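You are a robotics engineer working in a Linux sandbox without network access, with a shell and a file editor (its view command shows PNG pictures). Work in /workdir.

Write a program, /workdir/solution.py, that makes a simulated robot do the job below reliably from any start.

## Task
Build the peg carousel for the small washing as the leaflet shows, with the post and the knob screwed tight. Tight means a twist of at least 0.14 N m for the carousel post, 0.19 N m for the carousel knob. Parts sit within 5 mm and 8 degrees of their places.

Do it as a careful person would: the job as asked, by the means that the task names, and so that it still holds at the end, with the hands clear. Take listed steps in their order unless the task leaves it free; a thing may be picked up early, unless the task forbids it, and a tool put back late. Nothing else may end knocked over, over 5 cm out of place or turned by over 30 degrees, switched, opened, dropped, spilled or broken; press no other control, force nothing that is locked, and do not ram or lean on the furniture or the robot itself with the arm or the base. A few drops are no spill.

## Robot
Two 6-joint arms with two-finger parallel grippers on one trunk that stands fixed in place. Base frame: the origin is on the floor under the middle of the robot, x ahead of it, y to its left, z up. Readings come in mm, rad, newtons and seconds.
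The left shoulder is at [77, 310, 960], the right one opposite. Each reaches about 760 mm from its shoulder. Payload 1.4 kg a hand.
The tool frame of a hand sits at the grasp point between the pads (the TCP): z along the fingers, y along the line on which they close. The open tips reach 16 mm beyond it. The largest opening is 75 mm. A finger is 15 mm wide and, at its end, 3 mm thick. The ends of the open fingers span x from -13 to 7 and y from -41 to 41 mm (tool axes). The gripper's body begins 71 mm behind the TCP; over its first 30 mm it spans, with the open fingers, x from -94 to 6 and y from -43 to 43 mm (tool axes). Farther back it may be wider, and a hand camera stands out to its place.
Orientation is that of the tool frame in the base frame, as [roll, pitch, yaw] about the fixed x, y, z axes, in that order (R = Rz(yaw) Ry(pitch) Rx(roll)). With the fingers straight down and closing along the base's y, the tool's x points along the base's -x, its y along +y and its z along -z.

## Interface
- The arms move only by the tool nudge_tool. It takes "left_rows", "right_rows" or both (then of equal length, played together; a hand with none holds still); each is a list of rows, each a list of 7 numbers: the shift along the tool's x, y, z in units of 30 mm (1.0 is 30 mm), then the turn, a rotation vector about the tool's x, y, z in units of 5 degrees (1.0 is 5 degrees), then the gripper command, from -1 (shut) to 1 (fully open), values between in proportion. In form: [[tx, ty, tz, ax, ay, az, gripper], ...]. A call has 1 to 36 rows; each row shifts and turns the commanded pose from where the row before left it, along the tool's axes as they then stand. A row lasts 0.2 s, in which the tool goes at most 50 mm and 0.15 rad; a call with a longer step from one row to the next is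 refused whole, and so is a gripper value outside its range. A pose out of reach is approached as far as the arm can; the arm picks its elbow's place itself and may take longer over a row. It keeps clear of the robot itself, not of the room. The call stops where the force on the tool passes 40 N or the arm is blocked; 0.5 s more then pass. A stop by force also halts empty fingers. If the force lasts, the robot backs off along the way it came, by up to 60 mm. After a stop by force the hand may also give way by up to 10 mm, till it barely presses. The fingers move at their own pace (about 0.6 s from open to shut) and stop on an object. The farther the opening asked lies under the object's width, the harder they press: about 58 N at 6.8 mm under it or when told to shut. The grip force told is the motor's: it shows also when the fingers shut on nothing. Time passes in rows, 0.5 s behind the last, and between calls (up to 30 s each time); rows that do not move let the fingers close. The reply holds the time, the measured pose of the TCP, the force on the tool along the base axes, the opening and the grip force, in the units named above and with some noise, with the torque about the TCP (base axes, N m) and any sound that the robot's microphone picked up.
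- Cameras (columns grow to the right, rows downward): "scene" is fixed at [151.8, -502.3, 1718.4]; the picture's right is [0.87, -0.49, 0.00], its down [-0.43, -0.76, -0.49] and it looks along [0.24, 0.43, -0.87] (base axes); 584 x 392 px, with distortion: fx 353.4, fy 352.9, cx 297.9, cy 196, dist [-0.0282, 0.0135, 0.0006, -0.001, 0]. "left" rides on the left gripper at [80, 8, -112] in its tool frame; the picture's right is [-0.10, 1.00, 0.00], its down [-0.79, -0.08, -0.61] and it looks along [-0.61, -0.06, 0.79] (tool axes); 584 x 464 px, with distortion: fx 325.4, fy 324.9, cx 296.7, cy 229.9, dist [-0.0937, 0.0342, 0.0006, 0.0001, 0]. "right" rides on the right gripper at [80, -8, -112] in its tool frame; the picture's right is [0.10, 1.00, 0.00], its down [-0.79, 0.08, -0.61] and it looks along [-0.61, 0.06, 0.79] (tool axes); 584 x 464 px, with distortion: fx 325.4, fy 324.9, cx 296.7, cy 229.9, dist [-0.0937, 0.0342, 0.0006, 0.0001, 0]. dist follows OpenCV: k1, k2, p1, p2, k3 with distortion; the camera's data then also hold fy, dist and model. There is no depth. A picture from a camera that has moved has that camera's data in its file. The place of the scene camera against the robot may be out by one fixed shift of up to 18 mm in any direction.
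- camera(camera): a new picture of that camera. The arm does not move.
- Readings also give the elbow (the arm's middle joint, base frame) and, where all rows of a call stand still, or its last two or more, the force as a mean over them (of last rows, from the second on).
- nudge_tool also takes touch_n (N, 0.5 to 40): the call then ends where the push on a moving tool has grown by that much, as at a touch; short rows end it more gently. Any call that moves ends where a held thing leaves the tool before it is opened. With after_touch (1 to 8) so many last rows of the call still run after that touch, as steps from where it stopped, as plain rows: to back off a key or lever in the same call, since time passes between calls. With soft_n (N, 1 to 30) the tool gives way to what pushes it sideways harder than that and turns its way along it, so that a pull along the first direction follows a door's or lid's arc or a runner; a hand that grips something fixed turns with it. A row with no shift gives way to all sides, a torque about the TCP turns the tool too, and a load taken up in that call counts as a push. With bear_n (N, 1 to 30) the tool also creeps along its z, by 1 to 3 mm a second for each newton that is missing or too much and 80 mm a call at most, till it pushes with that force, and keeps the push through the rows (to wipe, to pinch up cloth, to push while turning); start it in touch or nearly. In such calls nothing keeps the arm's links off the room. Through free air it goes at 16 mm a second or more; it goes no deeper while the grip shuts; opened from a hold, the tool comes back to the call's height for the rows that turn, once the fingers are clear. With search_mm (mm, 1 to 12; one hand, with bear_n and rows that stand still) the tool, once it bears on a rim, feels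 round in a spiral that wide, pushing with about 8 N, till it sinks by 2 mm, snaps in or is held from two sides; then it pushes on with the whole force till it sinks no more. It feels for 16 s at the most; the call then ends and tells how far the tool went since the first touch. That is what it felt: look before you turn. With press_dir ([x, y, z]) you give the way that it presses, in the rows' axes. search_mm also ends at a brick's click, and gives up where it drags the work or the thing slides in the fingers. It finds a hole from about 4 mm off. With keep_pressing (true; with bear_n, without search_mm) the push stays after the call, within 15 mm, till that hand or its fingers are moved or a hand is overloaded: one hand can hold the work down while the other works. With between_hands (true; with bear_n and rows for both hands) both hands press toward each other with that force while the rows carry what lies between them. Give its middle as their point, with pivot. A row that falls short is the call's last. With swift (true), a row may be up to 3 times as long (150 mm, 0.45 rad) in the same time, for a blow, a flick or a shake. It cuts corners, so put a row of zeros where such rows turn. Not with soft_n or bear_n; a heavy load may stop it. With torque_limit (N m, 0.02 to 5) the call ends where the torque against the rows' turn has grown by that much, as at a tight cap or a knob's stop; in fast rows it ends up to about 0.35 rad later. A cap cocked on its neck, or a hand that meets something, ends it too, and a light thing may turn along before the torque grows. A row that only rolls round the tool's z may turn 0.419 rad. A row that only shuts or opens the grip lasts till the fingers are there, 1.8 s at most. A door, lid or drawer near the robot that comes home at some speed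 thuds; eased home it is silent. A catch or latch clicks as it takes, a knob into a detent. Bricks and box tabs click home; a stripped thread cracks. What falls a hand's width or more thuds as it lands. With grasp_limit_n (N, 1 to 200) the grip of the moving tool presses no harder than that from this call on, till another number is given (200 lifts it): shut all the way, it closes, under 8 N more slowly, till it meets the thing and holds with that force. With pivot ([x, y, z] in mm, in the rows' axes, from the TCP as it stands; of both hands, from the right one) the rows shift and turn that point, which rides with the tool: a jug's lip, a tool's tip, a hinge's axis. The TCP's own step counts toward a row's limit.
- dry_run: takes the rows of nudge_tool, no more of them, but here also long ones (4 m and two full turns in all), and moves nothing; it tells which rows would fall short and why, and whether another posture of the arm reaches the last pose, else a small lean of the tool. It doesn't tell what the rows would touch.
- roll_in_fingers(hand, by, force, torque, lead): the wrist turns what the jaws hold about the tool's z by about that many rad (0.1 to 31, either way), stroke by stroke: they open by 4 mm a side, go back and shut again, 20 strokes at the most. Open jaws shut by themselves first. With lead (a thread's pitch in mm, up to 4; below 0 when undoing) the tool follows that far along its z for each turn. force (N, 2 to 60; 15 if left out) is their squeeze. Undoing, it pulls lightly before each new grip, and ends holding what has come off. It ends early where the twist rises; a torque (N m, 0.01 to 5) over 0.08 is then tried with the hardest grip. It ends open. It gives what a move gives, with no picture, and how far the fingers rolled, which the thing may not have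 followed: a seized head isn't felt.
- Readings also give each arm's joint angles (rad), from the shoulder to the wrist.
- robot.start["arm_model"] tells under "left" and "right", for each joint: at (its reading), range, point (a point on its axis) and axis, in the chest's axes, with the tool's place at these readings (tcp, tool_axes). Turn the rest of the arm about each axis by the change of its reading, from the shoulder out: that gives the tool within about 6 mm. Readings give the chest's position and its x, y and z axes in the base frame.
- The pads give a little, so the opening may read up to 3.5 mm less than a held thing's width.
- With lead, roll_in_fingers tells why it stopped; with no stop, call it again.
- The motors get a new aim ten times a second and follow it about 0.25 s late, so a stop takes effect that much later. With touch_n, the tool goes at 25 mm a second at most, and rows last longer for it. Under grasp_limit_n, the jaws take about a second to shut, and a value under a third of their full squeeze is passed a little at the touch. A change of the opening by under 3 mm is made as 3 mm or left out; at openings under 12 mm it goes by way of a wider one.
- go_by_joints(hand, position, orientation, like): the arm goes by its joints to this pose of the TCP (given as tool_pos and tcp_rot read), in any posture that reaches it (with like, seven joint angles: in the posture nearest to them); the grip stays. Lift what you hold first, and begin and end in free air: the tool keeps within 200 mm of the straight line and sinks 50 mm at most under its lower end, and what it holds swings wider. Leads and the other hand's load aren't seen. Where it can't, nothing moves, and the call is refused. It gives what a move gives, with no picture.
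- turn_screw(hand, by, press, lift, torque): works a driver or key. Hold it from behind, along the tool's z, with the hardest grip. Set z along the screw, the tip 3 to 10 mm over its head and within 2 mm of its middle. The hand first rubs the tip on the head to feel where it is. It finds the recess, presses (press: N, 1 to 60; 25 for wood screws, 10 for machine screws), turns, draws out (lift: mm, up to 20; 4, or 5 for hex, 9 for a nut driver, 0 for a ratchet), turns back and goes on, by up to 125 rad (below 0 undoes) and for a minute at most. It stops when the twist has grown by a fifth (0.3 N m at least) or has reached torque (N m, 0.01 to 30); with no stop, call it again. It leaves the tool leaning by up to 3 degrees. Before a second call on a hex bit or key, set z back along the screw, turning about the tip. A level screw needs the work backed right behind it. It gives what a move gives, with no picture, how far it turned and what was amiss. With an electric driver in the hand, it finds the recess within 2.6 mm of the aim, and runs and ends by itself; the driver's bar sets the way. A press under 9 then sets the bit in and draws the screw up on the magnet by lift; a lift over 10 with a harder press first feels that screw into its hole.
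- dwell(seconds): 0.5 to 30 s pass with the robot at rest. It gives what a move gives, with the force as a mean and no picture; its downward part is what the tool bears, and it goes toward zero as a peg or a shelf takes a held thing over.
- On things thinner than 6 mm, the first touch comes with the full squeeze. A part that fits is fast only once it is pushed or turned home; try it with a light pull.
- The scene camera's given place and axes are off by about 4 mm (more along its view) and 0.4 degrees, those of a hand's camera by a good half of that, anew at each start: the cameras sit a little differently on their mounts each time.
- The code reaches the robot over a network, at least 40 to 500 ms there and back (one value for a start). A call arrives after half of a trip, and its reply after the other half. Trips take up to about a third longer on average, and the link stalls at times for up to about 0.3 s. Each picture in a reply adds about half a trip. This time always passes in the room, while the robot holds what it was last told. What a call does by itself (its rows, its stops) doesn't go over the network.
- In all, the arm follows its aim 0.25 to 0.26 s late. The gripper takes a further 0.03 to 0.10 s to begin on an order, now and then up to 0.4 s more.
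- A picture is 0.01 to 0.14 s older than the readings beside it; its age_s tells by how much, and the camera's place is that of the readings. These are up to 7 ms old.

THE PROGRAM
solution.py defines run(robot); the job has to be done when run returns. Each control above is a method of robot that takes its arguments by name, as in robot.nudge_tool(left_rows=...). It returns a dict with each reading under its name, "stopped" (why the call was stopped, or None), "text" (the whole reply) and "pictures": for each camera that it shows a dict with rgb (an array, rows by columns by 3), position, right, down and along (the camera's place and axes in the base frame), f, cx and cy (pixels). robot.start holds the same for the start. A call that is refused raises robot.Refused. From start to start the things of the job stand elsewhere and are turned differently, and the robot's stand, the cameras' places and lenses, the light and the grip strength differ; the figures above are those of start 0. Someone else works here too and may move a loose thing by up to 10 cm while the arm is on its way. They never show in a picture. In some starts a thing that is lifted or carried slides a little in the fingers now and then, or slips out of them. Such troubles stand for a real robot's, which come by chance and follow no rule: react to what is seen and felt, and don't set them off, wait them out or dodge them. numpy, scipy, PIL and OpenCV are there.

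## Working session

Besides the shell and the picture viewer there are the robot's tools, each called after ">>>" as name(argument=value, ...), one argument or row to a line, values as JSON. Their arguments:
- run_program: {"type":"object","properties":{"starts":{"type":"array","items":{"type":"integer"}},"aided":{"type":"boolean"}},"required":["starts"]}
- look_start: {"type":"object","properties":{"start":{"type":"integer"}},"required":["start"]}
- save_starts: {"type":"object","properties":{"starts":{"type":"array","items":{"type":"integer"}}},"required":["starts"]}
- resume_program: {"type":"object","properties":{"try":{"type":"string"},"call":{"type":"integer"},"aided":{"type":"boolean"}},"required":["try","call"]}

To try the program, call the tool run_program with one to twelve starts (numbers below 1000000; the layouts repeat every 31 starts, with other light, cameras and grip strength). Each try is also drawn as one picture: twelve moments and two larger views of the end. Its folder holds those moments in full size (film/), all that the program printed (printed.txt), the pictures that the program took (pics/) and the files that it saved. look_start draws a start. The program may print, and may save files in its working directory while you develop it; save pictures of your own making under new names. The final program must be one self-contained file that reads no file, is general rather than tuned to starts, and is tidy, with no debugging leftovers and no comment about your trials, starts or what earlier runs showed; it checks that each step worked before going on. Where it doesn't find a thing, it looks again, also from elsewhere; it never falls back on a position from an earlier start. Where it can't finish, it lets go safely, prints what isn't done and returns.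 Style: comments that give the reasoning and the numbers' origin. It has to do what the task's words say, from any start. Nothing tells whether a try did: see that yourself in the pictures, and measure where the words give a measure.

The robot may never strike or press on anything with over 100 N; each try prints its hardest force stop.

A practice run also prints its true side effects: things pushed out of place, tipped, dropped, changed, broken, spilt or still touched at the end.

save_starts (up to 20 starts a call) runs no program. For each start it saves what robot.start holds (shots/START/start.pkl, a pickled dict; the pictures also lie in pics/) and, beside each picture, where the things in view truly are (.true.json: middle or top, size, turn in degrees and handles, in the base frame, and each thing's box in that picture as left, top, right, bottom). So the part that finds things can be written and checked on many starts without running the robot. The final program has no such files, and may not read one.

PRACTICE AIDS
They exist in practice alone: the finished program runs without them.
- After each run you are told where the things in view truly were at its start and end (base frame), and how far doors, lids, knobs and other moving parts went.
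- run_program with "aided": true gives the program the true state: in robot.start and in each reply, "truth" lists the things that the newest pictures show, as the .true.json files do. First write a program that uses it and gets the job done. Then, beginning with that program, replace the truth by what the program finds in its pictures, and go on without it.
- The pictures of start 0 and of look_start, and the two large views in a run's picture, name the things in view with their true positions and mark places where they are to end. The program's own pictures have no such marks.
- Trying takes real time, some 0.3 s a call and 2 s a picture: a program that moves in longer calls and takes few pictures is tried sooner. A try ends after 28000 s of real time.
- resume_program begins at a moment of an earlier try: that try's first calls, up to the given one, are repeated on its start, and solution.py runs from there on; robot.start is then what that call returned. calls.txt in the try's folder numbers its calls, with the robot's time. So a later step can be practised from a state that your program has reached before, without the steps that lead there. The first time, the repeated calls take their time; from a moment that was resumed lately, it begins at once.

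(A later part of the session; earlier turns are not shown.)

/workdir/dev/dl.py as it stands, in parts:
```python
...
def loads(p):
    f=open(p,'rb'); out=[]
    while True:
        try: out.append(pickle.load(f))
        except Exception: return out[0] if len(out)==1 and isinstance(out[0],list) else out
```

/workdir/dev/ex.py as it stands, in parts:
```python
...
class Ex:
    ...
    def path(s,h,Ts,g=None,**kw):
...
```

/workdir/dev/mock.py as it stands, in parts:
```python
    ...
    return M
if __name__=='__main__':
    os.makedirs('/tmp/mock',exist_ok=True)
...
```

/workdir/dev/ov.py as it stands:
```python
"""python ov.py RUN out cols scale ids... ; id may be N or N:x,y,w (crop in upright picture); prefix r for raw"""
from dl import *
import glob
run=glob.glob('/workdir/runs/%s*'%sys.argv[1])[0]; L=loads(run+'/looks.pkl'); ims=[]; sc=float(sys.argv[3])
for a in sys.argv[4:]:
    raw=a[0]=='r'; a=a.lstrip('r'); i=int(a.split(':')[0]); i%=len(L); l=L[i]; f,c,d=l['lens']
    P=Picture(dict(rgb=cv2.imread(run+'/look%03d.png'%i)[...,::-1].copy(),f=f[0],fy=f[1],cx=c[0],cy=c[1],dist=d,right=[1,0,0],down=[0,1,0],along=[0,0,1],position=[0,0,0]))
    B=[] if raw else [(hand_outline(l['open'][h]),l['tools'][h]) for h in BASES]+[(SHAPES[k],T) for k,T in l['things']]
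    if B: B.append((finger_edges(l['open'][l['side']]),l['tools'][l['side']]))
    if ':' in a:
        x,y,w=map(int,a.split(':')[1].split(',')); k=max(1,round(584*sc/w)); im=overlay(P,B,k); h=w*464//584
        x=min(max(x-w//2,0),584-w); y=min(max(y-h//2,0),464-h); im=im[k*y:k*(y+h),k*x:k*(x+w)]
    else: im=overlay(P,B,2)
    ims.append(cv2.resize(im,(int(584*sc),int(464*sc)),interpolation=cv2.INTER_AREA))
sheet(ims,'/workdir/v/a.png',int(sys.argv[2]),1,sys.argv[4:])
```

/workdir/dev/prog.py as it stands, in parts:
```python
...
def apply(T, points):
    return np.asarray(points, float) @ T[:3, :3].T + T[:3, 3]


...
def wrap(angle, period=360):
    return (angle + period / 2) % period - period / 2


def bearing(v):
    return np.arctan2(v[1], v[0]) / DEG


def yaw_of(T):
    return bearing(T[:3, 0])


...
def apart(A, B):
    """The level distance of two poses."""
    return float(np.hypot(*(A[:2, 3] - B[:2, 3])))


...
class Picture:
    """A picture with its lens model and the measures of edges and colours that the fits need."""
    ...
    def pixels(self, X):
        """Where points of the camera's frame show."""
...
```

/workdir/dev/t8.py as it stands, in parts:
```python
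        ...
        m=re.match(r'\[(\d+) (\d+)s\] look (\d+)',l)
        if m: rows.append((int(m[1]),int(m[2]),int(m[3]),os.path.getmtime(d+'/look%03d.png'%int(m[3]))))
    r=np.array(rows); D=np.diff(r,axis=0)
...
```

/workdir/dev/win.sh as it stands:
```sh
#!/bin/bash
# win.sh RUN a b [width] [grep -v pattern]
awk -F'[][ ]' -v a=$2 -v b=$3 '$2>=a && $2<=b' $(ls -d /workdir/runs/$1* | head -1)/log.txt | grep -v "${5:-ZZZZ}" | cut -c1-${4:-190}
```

View /workdir/v/b.png

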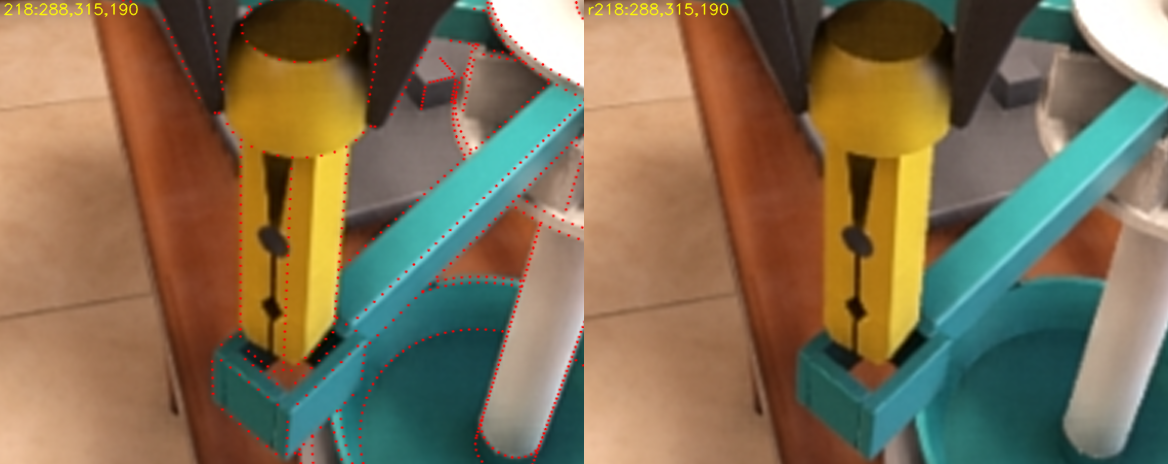

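View /workdir/v/a.png

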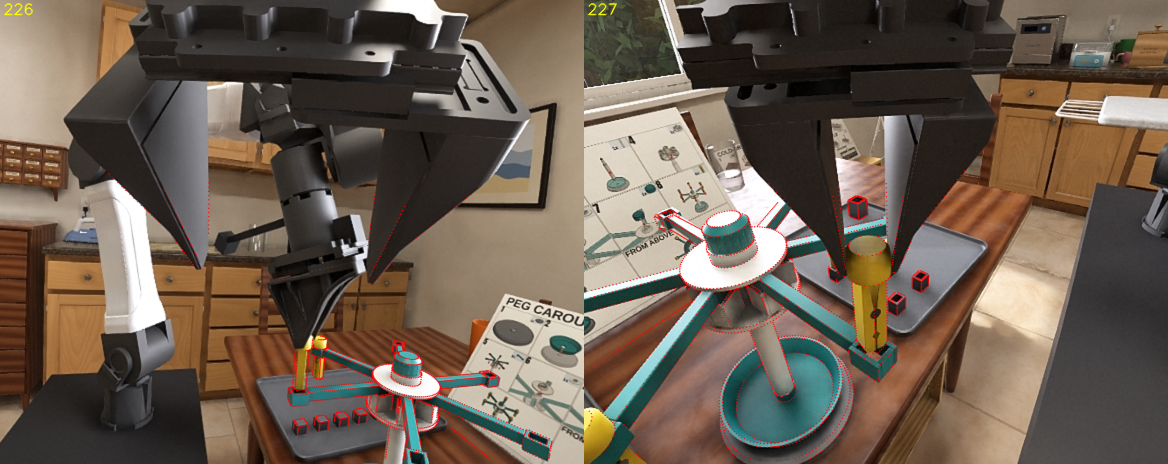

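```bash
cd /workdir/dev; ./win.sh 035_start0 782 793 200; grep -n "peg = \|eye\|EYE" src/b_shapes.py | cut -c1-220; sed -n 165,215p src/b_shapes.py | cut -c1-190; python3 ov.py 035_start0 4 0.5 213:292,330,190 214:292,320,190 215:292,320,190 216:292,320,190 r213:292,330,190 r214:292,320,190 r215:292,320,190 r216:292,320,190
```

```text
[784 1192s] look 213 right dish 0.82/2.6 foot 0.91/0.6 hub 0.89/0.6 peg t 0.79/0.3 peg 0.58/0.1 peg 0.91/0.2 peg 0.70(c0.6)/0.1 post 0.79/0.4
[787 1195s] arrive right [ 32.  27. 103.  29.   0.  -8.] [-1.  1.  1. -1.  1.  1.] [ 0.12 -0.08 -0.07 -0.1  -0.21 -0.02] miss [-0.7 -0.9 -1. ]
[788 1195s] look 214 right dish 0.86/0.7 foot 0.93(c0.6)/0.2 peg t 0.79/0.1 peg 0.52/0.1 peg 0.90/0.1 peg 0.68(c0.6)/0.1 post 0.84/0.2 peg 0.84/0.1
[792 1199s] look 215 right dish 0.85/1.2 foot 0.92(c0.5)/0.1 peg t 0.80/0.8 peg 0.50/0.2 peg* 0.71(c0.3)/1.7 peg* 0.73(c0.3)/1.9 peg 0.89/0.1 arm 0.86/0.1 peg 0.83(c0.5)/0.1
[792 1199s] in hand [-1.52 -0.71 -0.34 -0.16  0.21 -0.09]
[793 1205s] view None
15:    def line(self, a, b, T=np.eye(4)):
25:    def rect(self, x0, x1, width, z, T=np.eye(4), sides=range(4)):
31:    def uprights(self, xs, width, z0, z1, T=np.eye(4)):
43:    def box(self, x0, x1, y0, y1, z0, z1, T=np.eye(4)):
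46:        normals = np.r_[np.eye(3), -np.eye(3)] @ T[:3, :3].T
88:        points = np.concatenate([self.edges(np.array(eye))[0] for eye in ((900, 0, 0), (0, 900, 0))])
92:    def edges(self, eye):
93:        """Points and tangents of all edges, with the outline of round sides as seen from eye."""
95:        distance, direction = max(np.hypot(eye[0], eye[1]), 1e-6), np.arctan2(eye[1], eye[0])
98:            c = (r0 + k * (eye[2] - z0)) / distance
108:    def own_edges(self, eye, most):
109:        """About so many of the edge points and tangents that the body itself doesn't hide from eye."""
110:        points, tangents = self.edges(eye)
111:        shown = np.flatnonzero(~self.hides(eye, points))
115:    def hides(self, eye, points, slack=0.6):
116:        """Which points the body hides from eye; a point within slack of its surface stays seen."""
117:        ray = points - eye
124:                t = (planes[:, 3] - 0.03 - planes[:, :3] @ eye) / rate
129:                    t = (z0 - eye[2]) / ray[:, 2]
130:                    r = np.hypot(eye[0] + t * ray[:, 0], eye[1] + t * ray[:, 1])
134:                r = r0 + k * (eye[2] - z0)
136:                b = ray[:, :2] @ eye[:2] - r * k * ray[:, 2]
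137:                root = np.sqrt(b * b - a * (eye[0] ** 2 + eye[1] ** 2 - r * r))
139:                    z = eye[2] + t * ray[:, 2]
166:TENON_X, EYE_X = -55.5, 52.8  # along an arm
182:    arm.socket(at(EYE_X), 14.6, 11.6, 2.95, 20.4, 34).rect(-63, 42.5, 9.7, 34, sides=(0, 2, 3))
187:    peg = Shape("yellow", 2).turned([(0, 50), (10.5, 50), (10.5, 61), (8, 64), (0, 64)], faint=(2,))
198:        T = T @ at(EYE_X)
SOCKETS = [at(yaw=60 * k) @ at(31) for k in range(6)]  # on the hub
TENON_X, EYE_X = -55.5, 52.8  # along an arm
PEG_HOLDERS = [at(x, y) for y in (-124.2, -62.2, -0.2) for x in (-95, -33)]  # from their tray's middle
POST_HOLDER = at(85, 116)
ARM_RESTS = [at(6, y) for y in range(-134, 87, 44)]


def make_shapes():
    foot = Shape("pale", 3.5).turned(
        [(0, 0), (75, 0), (75, 16), (71, 20), (8.5, 20), (8.5, 23.7), (3.1, 23.7), (3.1, 32), (0, 32)], faint=(1,))
    dish = Shape("teal", 3.5).turned([(10, 0), (56, 0), (66, 22), (62.9, 22), (53.9, 3.9), (10, 3.9), (10, 0)], (6,))
    post = Shape("pale").turned([(0, 0), (11, 0), (11, 11.5), (11, 150), (7, 150), (7, 200.6), (5.5, 202), (3.8, 202),
                                 (3.8, 209), (3, 210), (0, 210)], faint=(4, 6, 7, 8))
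    hub = Shape("pale").turned([(7.5, 0), (44, 0), (44, 4), (12, 4), (12, 47.8), (7.5, 47.8), (7.5, 0)], (0, 3, 6))
    for T in SOCKETS:
        hub.socket(T, 16.1, 11.1, 2.65, 4, 25.9, lower_edges=False)
    arm = Shape("teal").box(-63, -48.5, -4.85, 4.85, 0, 34).box(-63, 42.5, -4.85, 4.85, 22.6, 34)
    arm.socket(at(EYE_X), 14.6, 11.6, 2.95, 20.4, 34).rect(-63, 42.5, 9.7, 34, sides=(0, 2, 3))
    arm.rect(-48.5, 42.5, 9.7, 22.6, sides=(0, 2)).rect(-63, -48.5, 9.7, 0)
    arm.uprights([-63], 9.7, 0, 34).uprights([-48.5], 9.7, 0, 22.6)
    disc = Shape("pale").turned([(12.7, 0), (41, 0), (41, 3), (18, 3), (18, 13.8), (12.7, 13.8), (12.7, 0)], (6,))
    knob = Shape("teal", 2).turned([(0, 0), (17, 0), (17, 17), (12.1, 21.7), (0, 21.7)])
    peg = Shape("yellow", 2).turned([(0, 50), (10.5, 50), (10.5, 61), (8, 64), (0, 64)], faint=(2,))
    peg.box(-6.5, 6.5, -4.9, 4.9, 0, 50).uprights((-6.5, 6.5), 9.8, 0, 48).rect(-6.5, 6.5, 9.8, 0)
    peg_tray, arm_tray = Shape(None, 3), Shape(None, 3)
    for tray in (peg_tray, arm_tray):
        for s in (-1, 1):
            tray.box(*sorted((s * 127, s * 134)), -169, 169, -6, 10).box(-134, 134, *sorted((s * 162, s * 169)), -6, 10)
        tray.box(-134, 134, -169, 169, -6, -1)
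    for T in PEG_HOLDERS:
        peg_tray.socket(T, 15.2, 11.8, 2.7, 0, 23.8)
    peg_tray.socket(POST_HOLDER, 24.1, 24.1, 2.55, 0, 40)
    for T in ARM_RESTS:
        T = T @ at(EYE_X)
        arm_tray.box(-10, 10, -9.8, 9.8, 0, 20.4, T).rect(-10, 10, 19.6, 20.4, T).uprights((-10, 10), 19.6, 0, 20, T)
    kit = {"foot": foot.cored((30, 18), (60, 18)), "dish": dish.cored((30, 2), (48, 2)), "post": post.cored([(0, 0, 10), (0, 0, 195)]),
           "hub": hub.cored((10, 44), (18, 2)), "arm": arm.cored([(-55, 0, 28), (40, 0, 28)], [(-55, 0, 5), (-55, 0, 20)]),
           "disc": disc.cored((30, 2)), "knob": knob.cored((8, 13)), "peg": peg.cored((7, 52), [(-4, 0, 4), (-4, 0, 44)], [(4, 0, 4), (4, 0, 44)]),
           "peg tray": peg_tray, "arm tray": arm_tray,
           "leaflet": Shape().box(0, 10, -250, 250, 0, 330, turn(y=15)).rect(0, 10, 500, 0)}
    return {kind: shape.finished() for kind, shape in kit.items()}


SHAPES = make_shapes()
SLEEVE = Shape().box(-9, 9, -9, 9, -1, 24)  # stands for a peg's holder before the tray is found

# A finger's cross-sections as the cameras show them: z, x from, x to and thickness, in tool axes.
FINGER = [(16, -7, 6, 3.5), (0, -20, 6.5, 6), (-12, -32, 7, 7.8), (-30, -55, 7.6, 14), (-47, -100, 8.2, 20.5),
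          (-64, -102, 10, 26)]
```

View /workdir/v/a.png

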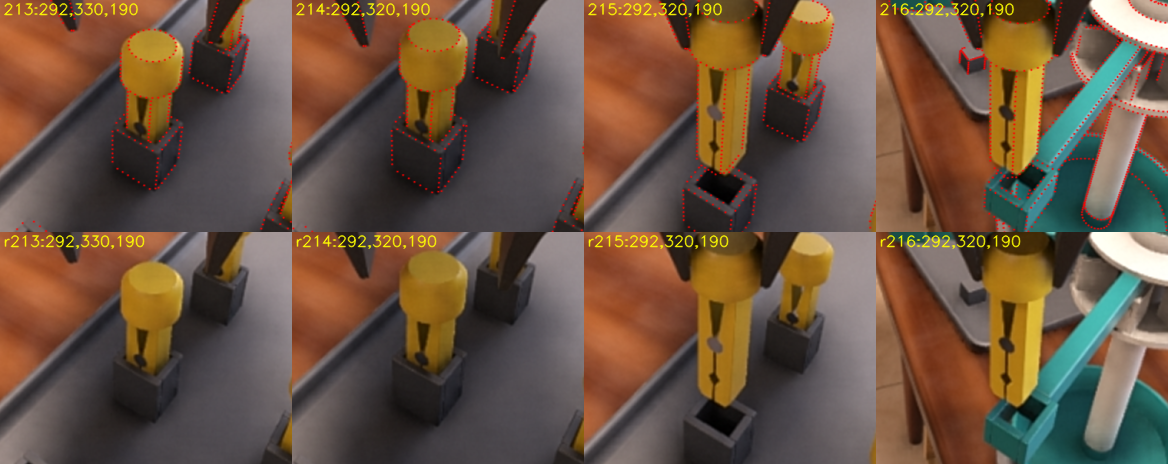

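```bash
cd /workdir/dev; cat src/e_finder.py
```

```text
# ---------------------------------------------------------------------------- finding things

KIT = {"dish": 1, "arm": 6, "knob": 1, "peg": 6, "hub": 1, "disc": 1, "foot": 1, "post": 1}  # the surest to find first
# The ways a part rests on a flat floor, each with the yaws in which it looks different.
ROUND, HALVES = [0], (range(0, 180, 6), range(180, 360, 6))
RESTS = {kind: [(np.eye(4), ROUND)] for kind in ("dish", "knob", "disc", "foot")}
RESTS["hub"] = [(np.eye(4), range(0, 60, 6))]
# An arm lies with its eye on a rest, with its eye on the floor, or on either side.
RESTS["arm"] = list(itertools.product([np.eye(4), at(-48.5) @ turn(y=10.4) @ at(48.5)]
                                      + [at(z=6.8) @ turn(y=-1.8) @ turn(x=side) for side in (-90, 90)], HALVES))
RESTS["peg"] = [(np.eye(4), range(0, 180, 30))] + [
    (at(z=half) @ turn(y=90 - (10.5 - half) * 1.15) @ turn(z=roll), range(0, 360, 12)) for half, roll in ((6.5, 0), (4.9, 90))]
RESTS["post"] = [(np.eye(4), ROUND)] + [(at(z=11) @ turn(y=90), yaws) for yaws in HALVES]
TRAYS = {"arm tray": ("arm", ARM_RESTS), "peg tray": ("peg", PEG_HOLDERS)}
YAW_SIGMA = {"arm": 5, "hub": 5, "peg": 20}  # the other parts are round


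class Finder:
    """Searches one picture of a hand camera for the things that the world doesn't know."""
    CELL = 16  # px of the halved picture: so far a shape can be shifted and still look the same

    def __init__(self, world, picture, side, openings, least_share):
        self.world, self.picture, self.side, self.openings = world, picture, side, openings
        self.least_share = least_share  # of a thing has to show; where much is hidden, a wrong pose may fit as well
        self.small = picture.halved()
        self.hints = []  # places where something may be that has to be seen from nearer or from another side

    def known(self):
        return [t for t in self.world.things if t.kind in KIT and not t.doubted]

    def prepare(self, kind):
        """Maps of the kind's colour and of edges, kept to where the table isn't hidden by the hands or by known parts."""
        small = self.small
        small.pose = self.world.tool(self.side) @ self.world.mount(self.side)
        height, width = small.rgb.shape[:2]
        points = small.on_level(np.stack(np.meshgrid(np.arange(width), np.arange(height)), -1), TRAY_Z)
        bodies = self.world.bodies(self.side, self.openings, [t for t in self.world.things if t not in self.known()])
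        free = np.zeros((height, width), np.float32)
        free.flat[unhidden(apply(inv(small.pose), points), bodies)] = 1
        self.tints = np.pad(small.colour_map(SHAPES[kind].colour) * free, small.PAD)[None]
        self.edges = small.edge_maps() * np.pad(cv2.dilate(free, np.ones((3, 3))), small.PAD)

    def matches(self, kind, pixel, reach):
        """For each way to rest, the best (score, pixel, pose) of a part whose middle shows within reach of a pixel."""
        shape, small, found = SHAPES[kind], self.small, []

        def resting(u, yaw):
            spot = small.on_level(u, TRAY_Z + middle[2])[0]
            return at(*small.on_level(u, self.world.floor(spot, kind) + middle[2])[0], yaw) @ at(*-middle) @ rest

        for rest, yaws in RESTS[kind]:
            middle, best = apply(rest, shape.middle), (0,)
            frame = inv(small.pose) @ resting(pixel, 0) @ inv(rest) @ at(*middle)
            for yaw in yaws:
                T = frame @ at(yaw=yaw) @ at(*-middle) @ rest
                u = small.pixels(apply(T, shape.core))
                share = small.shifted_mean(self.tints, np.zeros(len(u), int), u, reach)
                if share.max() > 0.45:
                    points, tangents = shape.own_edges(inv(T)[:3, 3], 100)
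                    u, normals, _ = small.edge_pixels(apply(T, points), tangents @ T[:3, :3].T)
                    scores = small.shifted_mean(self.edges, small.bins(normals), u, reach) * share
                    shift = np.array(np.unravel_index(scores.argmax(), scores.shape))[::-1] - reach
                    best = max(best, (scores.max(), pixel + shift, yaw), key=lambda b: b[0])
            if best[0] > 0.2:
                found.append((*best[:2], resting(*best[1:])))
        return found

    def guesses(self, kind):
        """The matches of all cells that hold some of the kind's colour and are near enough to tell, the best first."""
        small, reach, found = self.small, self.CELL, []
        for y, x in itertools.product(*(range(reach, n + reach, 2 * reach) for n in small.rgb.shape[:2])):
            around = self.tints[0, y + small.PAD - 2 * reach:, x + small.PAD - 2 * reach:][:4 * reach, :4 * reach]
            if np.linalg.norm(small.on_level((x, y), TRAY_Z)[0] - small.pose[:3, 3]) < 620 and around.sum() > 12:
                found += self.matches(kind, np.array([x, y]), reach)
        return sorted(found, key=lambda f: -f[0])

    def trial(self, kind, T):
        """Adds a thing at about T and fits it. Its direction from the camera is known better than its place."""
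        world, middle = self.world, SHAPES[kind].middle
        A = adjoint(inv(T) @ at(*apply(T, middle)))
        lies = tilt_of(T) > 45
        noise = spread([100, 100, 1 if lies else 0.15], [2 * lies + 0.2] * 2 + [5 if lies else YAW_SIGMA.get(kind, 0.01)])
        thing = world.add(kind, T, A @ noise @ A.T)
        X, rates = world.in_camera(self.side, thing)
        rates = self.picture.pixel_rates(apply(X, middle)) @ X[:3, :3] @ np.c_[np.eye(3), -skew(middle)] @ rates
        world.measure(rates, np.zeros(2), 3.0)
        others = world.bodies(self.side, self.openings, [t for t in world.things if t is thing or t.doubted])
        if kind == "peg" and not lies and not world.one("peg tray"):
            others.append((SLEEVE, X))
        return thing, world.fit(self.picture, self.side, thing, others)

    def merit(self, kind, T):
        """The quality of the fit near T, 0 if it's of another colour; and how much of it is in the open."""
        thing, fit = self.trial(kind, T)
        self.world.remove(thing)
        hands = self.world.bodies(self.side, self.openings, self.world.things)
        in_view = len(seen_edges(self.picture, thing.shape, fit.pose(), hands)[0]) / max(fit.count, 1)
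        return fit.quality * (fit.colour > 0.5 and fit.share() > 0.35), fit.share() * in_view

    def find(self, kind):
        """Adds new things of a kind one by one, as each makes the camera's pose surer for the next."""
        world, core, done = self.world, SHAPES[kind].core, []

        def taken(T):
            return any(np.mean(t.shape.distance(apply(inv(world.place(t)) @ T, core)) < 3) > 0.25 for t in self.known())

        if len(world.all(kind, doubted=False)) == KIT[kind]:
            return
        self.prepare(kind)
        for _, pixel, _ in self.guesses(kind):
            if len(world.all(kind, doubted=False)) == KIT[kind] or len(done) > KIT[kind] + 5:
                return
            if any(np.linalg.norm(pixel - u) < 5 for u in done):
                continue
            tried = [(*self.merit(kind, T), T) for _, _, T in self.matches(kind, pixel, 5) if not taken(T)]
            if not tried:
                continue
            done.append(pixel)
            note("find", kind, pixel, " ".join("%.2f/%.1f/%.0f" % (m, s, tilt_of(T)) for m, s, T in tried))
            merit, share, T = max(tried, key=lambda t: t[0] - 0.03 * (tilt_of(t[2]) > 5))  # most parts stand upright
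            middle = apply(T, SHAPES[kind].middle)
            sure = merit > 0.66 and np.linalg.norm(middle - self.small.pose[:3, 3]) < (560 if kind in UNMISTAKABLE else 460)
            if kind == "arm":  # its long bar matches in any pose, so the best one has to stand out
                rival = max((m for m, _, other in tried if np.linalg.norm(rotvec(T[:3, :3].T @ other[:3, :3])) > 0.5), default=0)
                sure = sure and merit > max(0.77, rival + 0.06)
            if not sure or share < self.least_share:
                self.hints += [middle] if merit > 0.5 else []
            else:
                thing, fit = self.trial(kind, T)
                world.accept(fit)
                if len(world.all(kind)) > KIT[kind]:
                    world.remove(min(world.all(kind, doubted=True), key=lambda t: apart(t.T, thing.T)))
                self.prepare(kind)

    def find_tray(self, name):
        """Finds a tray by the parts that stand in its places; where several poses suit them, by its own edges."""
        world, (kind, places) = self.world, TRAYS[name]
        standing = [t for t in world.all(kind) if tilt_of(t.T) < 5]
        if world.one(name) or len(standing) < 4:
            return
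        real, nominal = np.array([t.T[:2, 3] for t in standing]), np.array([T[:2, 3] for T in places])
        poses = {}
        for yaw, spot, place in itertools.product(range(0, 360, 4), real, nominal):
            gaps = cdist(real - spot, (nominal - place) @ at(yaw=yaw)[:2, :2].T)
            pairs = np.argwhere(gaps < 12)
            if len(pairs) >= 4:
                a, b = real[pairs[:, 0]] @ [1, 1j], nominal[pairs[:, 1]] @ [1, 1j]
                turning = np.exp(1j * np.angle(np.vdot(b - b.mean(), a - a.mean())))
                middle = a.mean() - turning * b.mean()
                T = at(middle.real, middle.imag, TRAY_Z, np.angle(turning) / DEG)
                poses[pairs.tobytes()] = T, len(pairs)
        best = (0,)
        most = max((count for _, count in poses.values()), default=0)
        for T, count in (p for p in poses.values() if p[1] == most):
            on_it = sum((np.abs(apply(inv(T), t.T[:3, 3])[:2]) < (130, 165)).all() for t in self.known())
            if kind == "peg" or sum(abs(wrap(yaw_of(t.T) - yaw_of(T))) < 20 for t in standing) >= 4:
                tray = self.add_tray(name, T, standing[0])
                fit = world.fit(self.picture, self.side, tray, world.bodies(self.side, self.openings, [tray]))
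                world.remove(tray)
                note("tray", name, T[:2, 3], yaw_of(T), count, on_it, fit.quality)
                best = max(best, (fit.quality + 0.1 * on_it, fit.quality, T), key=lambda b: b[0])
        if best[0] and best[1] > 0.3:
            tray = self.add_tray(name, best[2], standing[0])
            for thing, place in itertools.product(standing if kind == "peg" else (), places):
                if apart(thing.T, tray.T @ place) < 8:
                    world.seat(thing, tray, place, spread([0.6, 0.6, 0.1], [1.5, 1.5, 3]))
            world.see(self.picture, self.side, self.openings, [tray])

    def add_tray(self, name, T, beside):
        tray = self.world.add(name, T, np.zeros((6, 6)))
        self.world.seat(tray, beside, inv(beside.T) @ T, np.zeros((6, 6)))
        rates = np.diag([1.0, 1, 0, 0, 0, 0]) @ self.world.place_rates(tray)  # it shares the part's level error only
        self.world.redefine(tray, T, rates, spread([2.5, 2.5, 0.1], [0.05, 0.05, 1.5]))
        return tray

    def find_post(self):
        """The post is too plain for the search in cells, so it is tried in its holder first."""
        tray = self.world.one("peg tray")
        if tray and not self.world.one("post"):
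            post = self.world.add("post", tray.T @ POST_HOLDER, np.zeros((6, 6)))
            self.world.seat(post, tray, POST_HOLDER, spread([1, 1, 0.1], [1.2, 1.2, 0.01]))
            self.world.see(self.picture, self.side, self.openings, [post])
            post.doubted = not post.sight

    def find_all(self):
        for kind in KIT:
            if kind == "post":
                for name in TRAYS:
                    self.find_tray(name)
                self.find_post()
            if kind != "post" or self.world.one("post"):
                self.find(kind)
```

```bash
cd /workdir/dev; cat > t20.py <<'EOF'
import sys,glob; from dl import *
for d in sorted(glob.glob('/workdir/runs/%s*'%sys.argv[1])):
    for ck in ('00f','11'):
        if not os.path.exists(d+'/ck_%s.pkl'%ck): continue
        M,n=pickle.load(open(d+'/ck_%s.pkl'%ck,'rb')); W=M.world; tr=W.one('peg tray'); out=[]
        for p in W.all('peg'):
            T=inv(tr.T)@p.T; dd=min(apart(T,H) for H in PEG_HOLDERS)
            out.append('%.1f/%.0f(%.1f)'%(dd,wrap(yaw_of(T),180),np.sqrt(W.cov[p.index[5],p.index[5]])/DEG))
        print(d[-8:],ck,' '.join(out))
EOF
sed -i '1s/import sys,glob/import sys,glob,os/' t20.py; python3 t20.py 035
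```

```text
5_start0 00f 0.1/-0(1.8) 0.1/-0(2.2) 0.1/-0(3.0) 0.3/0(1.9) 28.8/69(1.9) 0.5/85(3.9)
5_start0 11 0.5/-0(0.6) 0.3/-2(0.7) 0.2/-2(1.3) 0.3/1(0.8) 28.8/70(0.5) 0.2/89(1.2)
_start12 00f 0.2/-0(1.7) 30.9/3(1.6) 0.2/-1(1.7) 0.2/-0(1.1) 0.2/-1(1.7) 0.2/-1(1.6)
_start12 11 0.6/-1(0.5) 31.0/1(0.4) 0.5/-0(0.6) 0.4/-0(0.5) 0.2/-1(1.7) 0.4/2(0.6)
_start13 00f 0.3/0(1.6) 0.0/0(3.0) 0.3/0(1.7) 0.3/-1(1.5) 0.2/0(1.7) 0.2/0(1.7)
_start13 11 0.4/0(0.5) 0.2/-0(1.7) 0.1/-1(0.8) 0.2/-1(0.5) 0.3/-0(0.4) 0.5/-0(0.4)
_start28 00f 0.3/1(1.7) 0.3/1(1.8) 0.1/1(2.2) 0.1/2(1.5) 0.3/3(2.5) 0.5/59(3.8)
_start28 11 0.2/1(0.9) 0.2/1(1.7) 0.1/-0(0.5) 0.2/2(1.5) 0.2/2(0.6) 0.4/58(1.3)
_start29 00f 0.2/1(2.7) 0.1/0(2.4) 28.6/40(2.0) 0.1/1(1.0) 0.2/-1(1.8) 1.2/-77(3.9)
_start29 11 0.1/1(0.4) 0.3/1(0.3) 28.7/41(0.3) 0.2/1(0.4) 0.1/0(0.4) 0.3/-71(0.8)
5_start3 00f 0.1/-0(1.8) 0.1/1(2.4) 0.3/1(1.8) 0.1/1(1.8) 2.0/77(3.8) 0.8/-5(2.3)
5_start7 00f 0.2/-0(1.2) 0.1/0(1.9) 0.1/0(1.8) 0.1/-1(1.3) 0.1/-0(1.4) 0.7/0(2.7)
5_start8 00f 0.3/1(1.5) 0.0/1(1.1) 30.7/18(1.4) 0.2/1(1.4) 0.1/1(1.1) 0.2/1(1.4)
5_start8 11 0.3/-0(0.8) 0.3/0(0.3) 30.6/14(0.6) 0.3/-0(0.4) 0.1/-0(0.7) 0.2/1(0.6)
```

```bash
cd /workdir/dev; cat src/c_picture.py
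```

```text
# ---------------------------------------------------------------------------------- pictures

class Picture:
    """A picture with its lens model and the measures of edges and colours that the fits need."""
    BINS, PAD = 12, 96

    def __init__(self, data):
        self.rgb = data["rgb"]
        self.focal, self.centre = np.array([data["f"], data["fy"]]), np.array([data["cx"], data["cy"]])
        self.dist = np.array(data["dist"], float)
        u, _, v = np.linalg.svd(np.array([data["right"], data["down"], data["along"]], float).T)
        self.given = pose(u @ v, data["position"])
        self.pose = self.given
        self.smooth = cv2.GaussianBlur(self.rgb.astype(np.float32), (0, 0), 0.6)
        self.maps = {}

    def halved(self):
        """The picture at half the size, in which a shape matches though it is some percent too large or small."""
        small = copy.copy(self)
        small.rgb = cv2.resize(self.rgb, None, fx=0.5, fy=0.5, interpolation=cv2.INTER_AREA)
        small.focal, small.centre, small.maps = self.focal / 2, (self.centre - 0.5) / 2, {}
        small.smooth = small.rgb.astype(np.float32)
        return small

    def pixels(self, X):
        """Where points of the camera's frame show."""
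        n = X[..., :2] / np.maximum(X[..., 2:], 1e-3)
        x, y = n[..., 0], n[..., 1]
        r = np.minimum(x * x + y * y, 3)
        k1, k2, p1, p2 = self.dist[:4]
        g = 1 + k1 * r + k2 * r * r
        return self.centre + self.focal * np.stack(
            [x * g + 2 * p1 * x * y + p2 * (r + 2 * x * x), y * g + p1 * (r + 2 * y * y) + 2 * p2 * x * y], -1)

    def project(self, points):
        return self.pixels(apply(inv(self.pose), points))

    def on_level(self, pixels, z):
        """Where the rays through these pixels meet the height z."""
        K = np.array([[self.focal[0], 0, self.centre[0]], [0, self.focal[1], self.centre[1]], [0, 0, 1]])
        n = cv2.undistortPoints(np.array(pixels, float).reshape(-1, 1, 2), K, self.dist).reshape(-1, 2)
        rays = np.c_[n, np.ones(len(n))] @ self.pose[:3, :3].T
        return self.pose[:3, 3] + rays * ((z - self.pose[2, 3]) / np.minimum(rays[:, 2], -1e-3))[:, None]

    def shows(self, u, margin=4):
        return ((u > margin) & (u < np.array(self.rgb.shape[1::-1]) - 1 - margin)).all(-1)

    @staticmethod
    def sample(image, u):
        u = np.clip(u, -10, 2000).astype(np.float32)
        if u.ndim == 2:
            return Picture.sample(image, u[:, None])[:, 0]
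        return cv2.remap(image, u[..., 0], u[..., 1], cv2.INTER_LINEAR, borderMode=cv2.BORDER_REPLICATE)

    def edge_pixels(self, X, tangents):
        """For edge points: the pixel, the normal there, and the pixels that 1 mm of the edge takes up."""
        u = self.pixels(X)
        t = (self.pixels(X + 0.1 * tangents) - u) * 10
        length = np.maximum(np.linalg.norm(t, axis=-1), 1e-9)
        return u, np.stack([-t[..., 1], t[..., 0]], -1) / length[..., None], length

    def pixel_rates(self, X):
        """How the pixels of points move for each mm along the camera's axes."""
        u = self.pixels(X)
        return np.stack([self.pixels(X + 0.01 * e) - u for e in np.eye(3)], -1) * 100

    def find_edges(self, u, normals, reach):
        """The offset along its normal of the likeliest edge near each pixel, and its contrast."""
        k = int(2 * reach) + 3
        d = np.arange(-k, k + 1) * 0.5
        grid, along = u[:, None] + d[None, :, None] * normals[:, None], normals[:, None, ::-1] * [1, -1]
        colour = sum(self.sample(self.smooth, grid + s * along) for s in (-1, 0, 1)) / 3
        g, d = np.linalg.norm(colour[:, 2:] - colour[:, :-2], axis=2), d[1:-1]
        peak = (g[:, 1:-1] >= g[:, :-2]) & (g[:, 1:-1] > g[:, 2:])
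        merit = peak * np.minimum(g[:, 1:-1], 25) * np.exp(-0.5 * (d[1:-1] / (0.6 * reach)) ** 2)
        i, j = np.arange(len(u)), merit.argmax(1) + 1
        a, b, c = g[i, j - 1], g[i, j], g[i, j + 1]
        return d[j] + 0.25 * np.clip((a - c) / np.minimum(a - 2 * b + c, -1e-6), -1, 1), b * (merit.max(1) > 0)

    def edge_maps(self):
        """For each of 12 directions, how much each pixel (padded) looks like an edge with that normal."""
        if "edges" not in self.maps:
            image = cv2.GaussianBlur(self.smooth, (0, 0), 0.9)
            gx, gy = cv2.Sobel(image, -1, 1, 0) / 8, cv2.Sobel(image, -1, 0, 1) / 8
            xx, yy, xy = (gx * gx).sum(2), (gy * gy).sum(2), (gx * gy).sum(2)
            g, angle = np.sqrt(xx + yy), 0.5 * np.arctan2(2 * xy, xx - yy)
            maps = [g / (g + 6) * np.square(np.square(np.square(np.cos(angle - np.float32(np.pi * k / self.BINS)))))
                    for k in range(self.BINS)]
            self.maps["edges"] = np.stack([np.pad(m, self.PAD) for m in maps])
        return self.maps["edges"]

    def bins(self, normals):
        return np.round(np.arctan2(normals[..., 1], normals[..., 0]) / np.pi * self.BINS).astype(int) % self.BINS

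    def shifted_mean(self, maps, layers, u, reach):
        """The mean of padded maps at the pixels u, for each shift of up to reach pixels."""
        total = np.zeros((2 * reach + 1,) * 2, np.float32)
        near = self.shows(u, reach + 1 - self.PAD)
        for k, (x, y) in zip(layers[near], np.round(u[near]).astype(int) + self.PAD):
            total += maps[k, y - reach:y + reach + 1, x - reach:x + reach + 1]
        return total / len(u)

    def colour_map(self, colour):
        """0 to 1 for each pixel. The bounds part teal and yellow from the brown wood and the grey trays."""
        if colour not in self.maps:
            r, g, b = cv2.split(self.smooth + 4)
            if colour == "teal":
                level = np.minimum((g - r) / g - 0.10, (b - r) / g - 0.04) * 12
            elif colour == "yellow":
                level = np.minimum((g - b) / g - 0.2 - 1.2 * np.maximum(0.86 - g / r, 0), g / r - 0.66) * 12
            else:
                level = np.minimum(np.minimum(b, g) / r - 0.6, r / g - 0.85) * 12 * (g > 70)
            self.maps[colour] = np.clip(level, 0, 1)
        return self.maps[colour]


def unhidden(X, bodies):
    """The indices of the points X (camera frame) that none of the bodies (shape, pose there) hides."""
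    keep = np.arange(len(X))
    for shape, T in bodies:
        corners = apply(T, shape.corners)
        if not len(keep) or not len(corners) or corners[:, 2].max() < 0:
            continue
        near = np.arange(len(keep))
        if corners[:, 2].min() > 5:
            box, x = corners[:, :2] / corners[:, 2:], X[keep, :2] / X[keep, 2:]
            near = np.flatnonzero((x > box.min(0)).all(1) & (x < box.max(0)).all(1))
        if len(near):
            back = inv(T)
            keep = np.delete(keep, near[shape.hides(back[:3, 3], apply(back, X[keep[near]]))])
    return keep


def seen_edges(picture, shape, T, others):
    """The edge points and tangents (in its own frame) that show of a shape at T in the camera's frame."""
    points, tangents = shape.edges(inv(T)[:3, 3])
    X = apply(T, points)
    u, _, length = picture.edge_pixels(X, tangents @ T[:3, :3].T)
    keep = np.flatnonzero((X[:, 2] > 20) & picture.shows(u) & (length * X[:, 2] > 0.25 * picture.focal[0]))
    keep = keep[unhidden(X[keep], [(shape, T)] + others)]
    return points[keep], tangents[keep]


def colour_share(picture, shape, T, others):
    """The share of a shape's unhidden core that shows its colour; 1 where that can't be told."""
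    if shape.colour is None:
        return 1.0
    X = apply(T, shape.core)
    X = X[(X[:, 2] > 20) & picture.shows(picture.pixels(X))]
    X = X[unhidden(X, others)]
    return float(picture.sample(picture.colour_map(shape.colour), picture.pixels(X)).mean()) if len(X) > 3 else 1.0


class Fit:
    """The pose of a shape against the camera that best joins its edges with a guess and its covariance.

    step is the change from the guess, in the shape's axes. info and pull are the edges' own normal
    equations for that step, and quality is the share of the edges that were found where they belong.
    """
    EDGE_SIGMA = 0.7  # px; an edge point scatters by 0.3 px, but neighbours err alike

    def __init__(self, picture, shape, guess, cov, others):
        self.picture, self.shape, self.guess, self.others = picture, shape, guess, others
        self.root = np.linalg.cholesky(cov + spread(1e-3, 1e-3))
        self.step, self.quality, self.colour, self.reach = np.zeros(6), 0.0, 0.0, 0
        self.points, self.tangents = seen_edges(picture, shape, guess, others)
        self.count = len(self.points)
        if self.count < 12:
            return
        trials = [self.refine(step, reaches) for step, reaches in self.starts()]
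        self.step = max(trials, key=lambda t: t[0] - 0.002 * self.surprise(t[1]) ** 2)[1]
        self.points, self.tangents = seen_edges(picture, shape, self.pose(), others)
        self.count = len(self.points)
        if self.count >= 12:
            self.quality, self.step, self.info, self.pull = self.refine(self.step, (2, 1.5))
            self.colour = colour_share(picture, shape, self.pose(), others)

    def pose(self, step=None):
        return self.guess @ from_step(self.step if step is None else step)

    def surprise(self, step):
        """The length of a step in standard deviations of the guess."""
        return np.linalg.norm(np.linalg.solve(self.root, step))

    def good(self, least=0):
        """More is asked of a wide search or an unlikely result. Shade can take the colour from pale parts only."""
        wide = np.clip((self.reach - 8) / 12, 0, 1)
        least = max(least, 0.52 + 0.13 * wide, min(0.06 * self.surprise(self.step) + 0.34, 0.8))
        return self.quality > least and (self.colour > 0.3 + 0.3 * wide or self.shape.colour == "pale")

    def share(self):
        """How much of the shape is in the picture and not hidden by others."""
        return self.count / len(self.shape.own_edges(inv(self.pose())[:3, 3], 10000)[0])

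    def rates(self, T, points):
        """How the pixels of points move with a step of the shape: n by 2 by 6."""
        J = self.picture.pixel_rates(apply(T, points)) @ T[:3, :3]
        return np.concatenate([J, np.cross(points[:, None], J)], 2)

    def starts(self):
        """Steps to refine from: a search over shifts in the picture and over the largest other motions."""
        every = slice(None, None, 1 + len(self.points) // 150)
        points, tangents = self.points[every], self.tangents[every]
        G = self.rates(self.guess, points) @ self.root
        shift = G.mean(0)
        rest = (G - shift).reshape(-1, 6)
        sizes, modes = np.linalg.eigh(rest.T @ rest / len(points))
        sizes = np.sqrt(np.maximum(sizes, 0))
        shift_cov = shift @ shift.T + 0.25 * np.eye(2)
        self.reach = reach = int(min(3.5 * np.sqrt(np.linalg.eigvalsh(shift_cov)[1]) + 1, 70))
        if reach < 4 and sizes[-1] < 0.8:
            return [(np.zeros(6), (3, 2))]
        grids = [np.linspace(-2, 2, 1 + 2 * min(int(size * 0.8), most)) if size > 1.25 else [0]
                 for size, most in zip(sizes[:-4:-1], (4, 2, 1))]
        offsets = np.stack(np.meshgrid(*[np.arange(-reach, reach + 1)] * 2), -1)
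        found = []
        for weights in itertools.product(*grids):
            z = modes[:, :-4:-1] @ weights
            z -= shift.T @ np.linalg.solve(shift_cov, shift @ z)
            T = self.pose(self.root @ z)
            u, normals, _ = self.picture.edge_pixels(apply(T, points), tangents @ T[:3, :3].T)
            scores = self.picture.shifted_mean(self.picture.edge_maps(), self.picture.bins(normals), u, reach)
            scores -= 0.003 * (((offsets @ np.linalg.inv(shift_cov)) * offsets).sum(-1) + z @ z)
            for _ in range(2):
                best = offsets[np.unravel_index(scores.argmax(), scores.shape)]
                found.append((scores.max(), best, self.root @ (z + shift.T @ np.linalg.solve(shift_cov, best))))
                scores[np.abs(offsets - best).max(-1) < 5] = -1
        found.sort(key=lambda f: -f[0])
        rivals = [f for f in found if np.abs(f[1] - found[0][1]).max() >= 5 and f[0] > 0.7 * found[0][0]]
        return [(f[2], (4, 3, 3, 2, 2) if sizes[-1] > 1 else (3, 2, 2)) for f in found[:2] + rivals[:2]]

    def refine(self, step, reaches):
        for reach in reaches:
            T = self.pose(step)
            u, normals, length = self.picture.edge_pixels(apply(T, self.points), self.tangents @ T[:3, :3].T)
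            offset, contrast = self.picture.find_edges(u, normals, reach)
            J = np.einsum("nk,nkj->nj", normals, self.rates(T, self.points))
            J -= np.c_[J[:, :3] @ skew(step[3:]), J[:, :3] @ skew(step[:3]) + J[:, 3:] @ skew(step[3:])] / 2  # the step's own bend
            room = np.minimum(length * self.shape.spacing / 3, 1)  # samples closer than 3 px tell the same
            trust = room * np.clip((contrast - 2) / 14, 0, 1) * self.picture.shows(u) / self.EDGE_SIGMA ** 2
            target, miss = offset + J @ step, offset
            for _ in range(3):
                weight = trust / (1 + (3 * miss / reach) ** 2) ** 2
                info, pull = J.T @ (J * weight[:, None]), J.T @ (weight * target)
                step = self.root @ np.linalg.solve(np.eye(6) + self.root.T @ info @ self.root, self.root.T @ pull)
                miss = target - J @ step
        quality = np.sum(room * np.clip((contrast - 2) / 6, 0, 1) * np.exp(-miss ** 2)) / room.sum()
        return float(quality), step, info, pull
```

```bash
cd /workdir/dev; cat > t21.py <<'EOF'
import glob; from dl import *
def pic(run,i,l):
    f,c,d=l['lens']; return Picture(dict(rgb=cv2.imread(run+'/look%03d.png'%i)[...,::-1].copy(),f=f[0],fy=f[1],cx=c[0],cy=c[1],dist=d,right=[1,0,0],down=[0,1,0],along=[0,0,1],position=[0,0,0]))
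if __name__=='__main__':
  ims=[]
  for r in ('035_start13','035_start12','035_start8'):
    run='/workdir/runs/'+r; L=loads(run+'/looks.pkl'); seen=[]
    for i,l in enumerate(L):
        for k,T in l['things']:
            if k!='peg' or np.linalg.norm(T[:3,3])>190: continue
            tool=l['tools'][l['side']]; rel=inv(tool)@T
            if np.linalg.norm(apply(rel,(0,0,56)))>14 or l['open'][l['side']]>25: continue
            eye=inv(T)[:3,3]; a=bearing(eye)
            if any(abs(wrap(a-b))<3 for b in seen): continue
            seen.append(a); P=pic(run,i,l); s=np.sign(eye[1])
            x,z=np.meshgrid(np.arange(-9,9,1/8),np.arange(52,-4,-1/8)); X=np.stack([x,0*x+s*4.9,z],-1).reshape(-1,3)
            u=P.pixels(apply(T,X)).reshape(*x.shape,2).astype(np.float32); im=cv2.remap(P.rgb,u[...,0],u[...,1],cv2.INTER_CUBIC).copy()
            for zz in range(0,51,5): im[int((52-zz)*8),:6+6*(zz%10==0)]=(255,0,0)
            im[-8:,[72-52,72,72+52]]=(255,0,0)
            cv2.putText(im,'%.0f'%wrap(a,180),(2,14),0,.5,(255,255,255)); ims.append(im)
  print(len(ims)); cv2.imwrite('/workdir/v/a.png',np.hstack(ims[:10])[...,::-1])
EOF
python3 t21.py
```

```text
17
```

View /workdir/v/a.png

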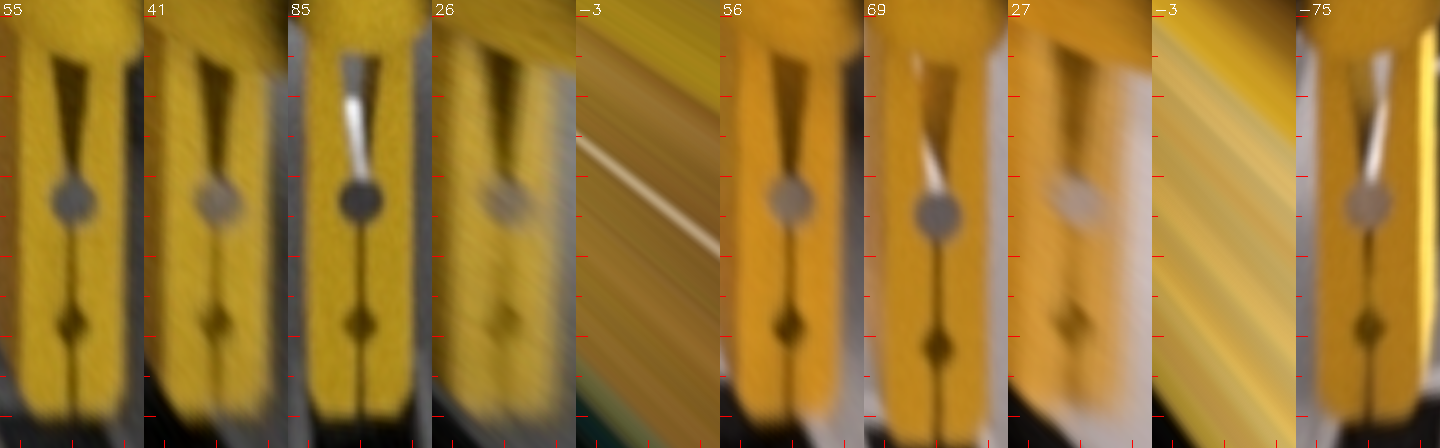

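```bash
cd /workdir/dev; sed -n 1,106p src/b_shapes.py | cut -c1-170
```

```text
# ------------------------------------------------------------------------------------ shapes

class Shape:
    """A rigid body of boxes and turned profiles, with the edges that a camera sees of it."""

    def __init__(self, colour=None, spacing=2.5):
        self.colour, self.spacing = colour, spacing
        self.points, self.tangents = np.zeros((0, 3)), np.zeros((0, 3))
        self.corners = np.zeros((0, 3))  # they enclose the body
        self.core = np.zeros((0, 3))  # points within it, which show its colour from any side
        self.boxes, self.hulls, self.cones = [], [], np.zeros((0, 4))

    def line(self, a, b, T=np.eye(4)):
        a, b = apply(T, [a, b])
        length = np.linalg.norm(b - a)
        n = max(2, round(length / self.spacing))
        end = min(1.2 / length, 0.3)  # corners are blurred, so the samples keep away from them
        t = end + (1 - 2 * end) * (np.arange(n) + 0.5) / n
        self.points = np.r_[self.points, a + t[:, None] * (b - a)]
        self.tangents = np.r_[self.tangents, np.tile((b - a) / length, (n, 1))]
        return self

    def rect(self, x0, x1, width, z, T=np.eye(4), sides=range(4)):
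        c = [(x0, -width / 2, z), (x1, -width / 2, z), (x1, width / 2, z), (x0, width / 2, z)]
        for i in sides:
            self.line(c[i], c[(i + 1) % 4], T)
        return self

    def uprights(self, xs, width, z0, z1, T=np.eye(4)):
        for x, y in itertools.product(xs, (-width / 2, width / 2)):
            self.line((x, y, z0), (x, y, z1), T)
        return self

    def hull(self, corners, margin=0.0):
        planes = np.unique(ConvexHull(corners).equations.round(6), axis=0)
        self.hulls.append(np.c_[planes[:, :3], margin - planes[:, 3]])
        corners = np.array(corners, float)
        self.corners = np.r_[self.corners, corners + 2 * margin * np.sign(corners - corners.mean(0))]
        return self

    def box(self, x0, x1, y0, y1, z0, z1, T=np.eye(4)):
        half = np.array([x1 - x0, y1 - y0, z1 - z0]) / 2
        self.boxes.append((inv(T @ at(x0 + half[0], y0 + half[1], z0 + half[2])), half))
        normals = np.r_[np.eye(3), -np.eye(3)] @ T[:3, :3].T
        self.hulls.append(np.c_[normals, np.array([x1, y1, z1, -x0, -y0, -z0]) + normals @ T[:3, 3]])
        self.corners = np.r_[self.corners, apply(T, list(itertools.product((x0, x1), (y0, y1), (z0, z1))))]
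        return self

    def socket(self, T, length, width, wall, z0, z1, lower_edges=True):
        """Four walls round a hole of that length and width."""
        a, b = length / 2, width / 2
        for s in (-1, 1):
            self.box(*sorted((s * a, s * (a + wall))), -b - wall, b + wall, z0, z1, T)
            self.box(-a, a, *sorted((s * b, s * (b + wall))), z0, z1, T)
        self.rect(-a, a, width, z1, T)
        for z in (z1, z0) if lower_edges else (z1,):
            self.rect(-a - wall, a + wall, width + 2 * wall, z, T)
        return self.uprights((-a - wall, a + wall), width + 2 * wall, z0, z1, T)

    def turned(self, profile, faint=()):
        """A body of revolution from (radius, height) corners; faint ones give no edge."""
        for i, (r, z) in enumerate(profile):
            if r > 0 and i not in faint:
                a = np.linspace(0, 2 * np.pi, max(8, round(2 * np.pi * r / self.spacing)), endpoint=False)
                self.points = np.r_[self.points, np.c_[r * np.cos(a), r * np.sin(a), z + 0 * a]]
                self.tangents = np.r_[self.tangents, np.c_[-np.sin(a), np.cos(a), 0 * a]]
            a = np.arange(8) * np.pi / 4
            self.corners = np.r_[self.corners, np.c_[1.09 * r * np.cos(a), 1.09 * r * np.sin(a), z + 0 * a]]
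        self.cones = np.r_[self.cones, np.c_[profile[:-1], profile[1:]]]
        return self

    def cored(self, *segments):
        """Adds core points along lines, or round circles given as (radius, height)."""
        for s in segments:
            if np.ndim(s) == 1:
                a = np.linspace(0, 2 * np.pi, 24, endpoint=False)
                self.core = np.r_[self.core, np.c_[s[0] * np.cos(a), s[0] * np.sin(a), s[1] + 0 * a]]
            else:
                self.core = np.r_[self.core, np.linspace(s[0], s[1], 2 + int(np.linalg.norm(np.subtract(*s)) / 4))]
        self.middle = UP * np.median(self.core[:, 2])
        return self

    def finished(self):
        """Notes the body's bounds, and a skin of points about 6 mm apart that stands for it when carried."""
        self.low, self.high = self.corners.min(0), self.corners.max(0)
        points = np.concatenate([self.edges(np.array(eye))[0] for eye in ((900, 0, 0), (0, 900, 0))])
        self.skin = points[np.unique(np.floor(points / 6), axis=0, return_index=True)[1]]
        return self

    def edges(self, eye):
        """Points and tangents of all edges, with the outline of round sides as seen from eye."""
        points, tangents = [self.points], [self.tangents]
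        distance, direction = max(np.hypot(eye[0], eye[1]), 1e-6), np.arctan2(eye[1], eye[0])
        for r0, z0, r1, z1 in self.cones[self.cones[:, 3] - self.cones[:, 1] > 2.5]:
            k = (r1 - r0) / (z1 - z0)
            c = (r0 + k * (eye[2] - z0)) / distance
            if abs(c) < 1:
                n = max(2, round((z1 - z0) / self.spacing))
                z = z0 + (z1 - z0) * (np.arange(n) + 0.5) / n
                r = r0 + k * (z - z0)
                for a in direction + np.array([-1, 1]) * np.arccos(c):
                    points.append(np.c_[r * np.cos(a), r * np.sin(a), z])
                    tangents.append(np.tile(np.array([k * np.cos(a), k * np.sin(a), 1]) / np.hypot(k, 1), (n, 1)))
        return np.concatenate(points), np.concatenate(tangents)
```

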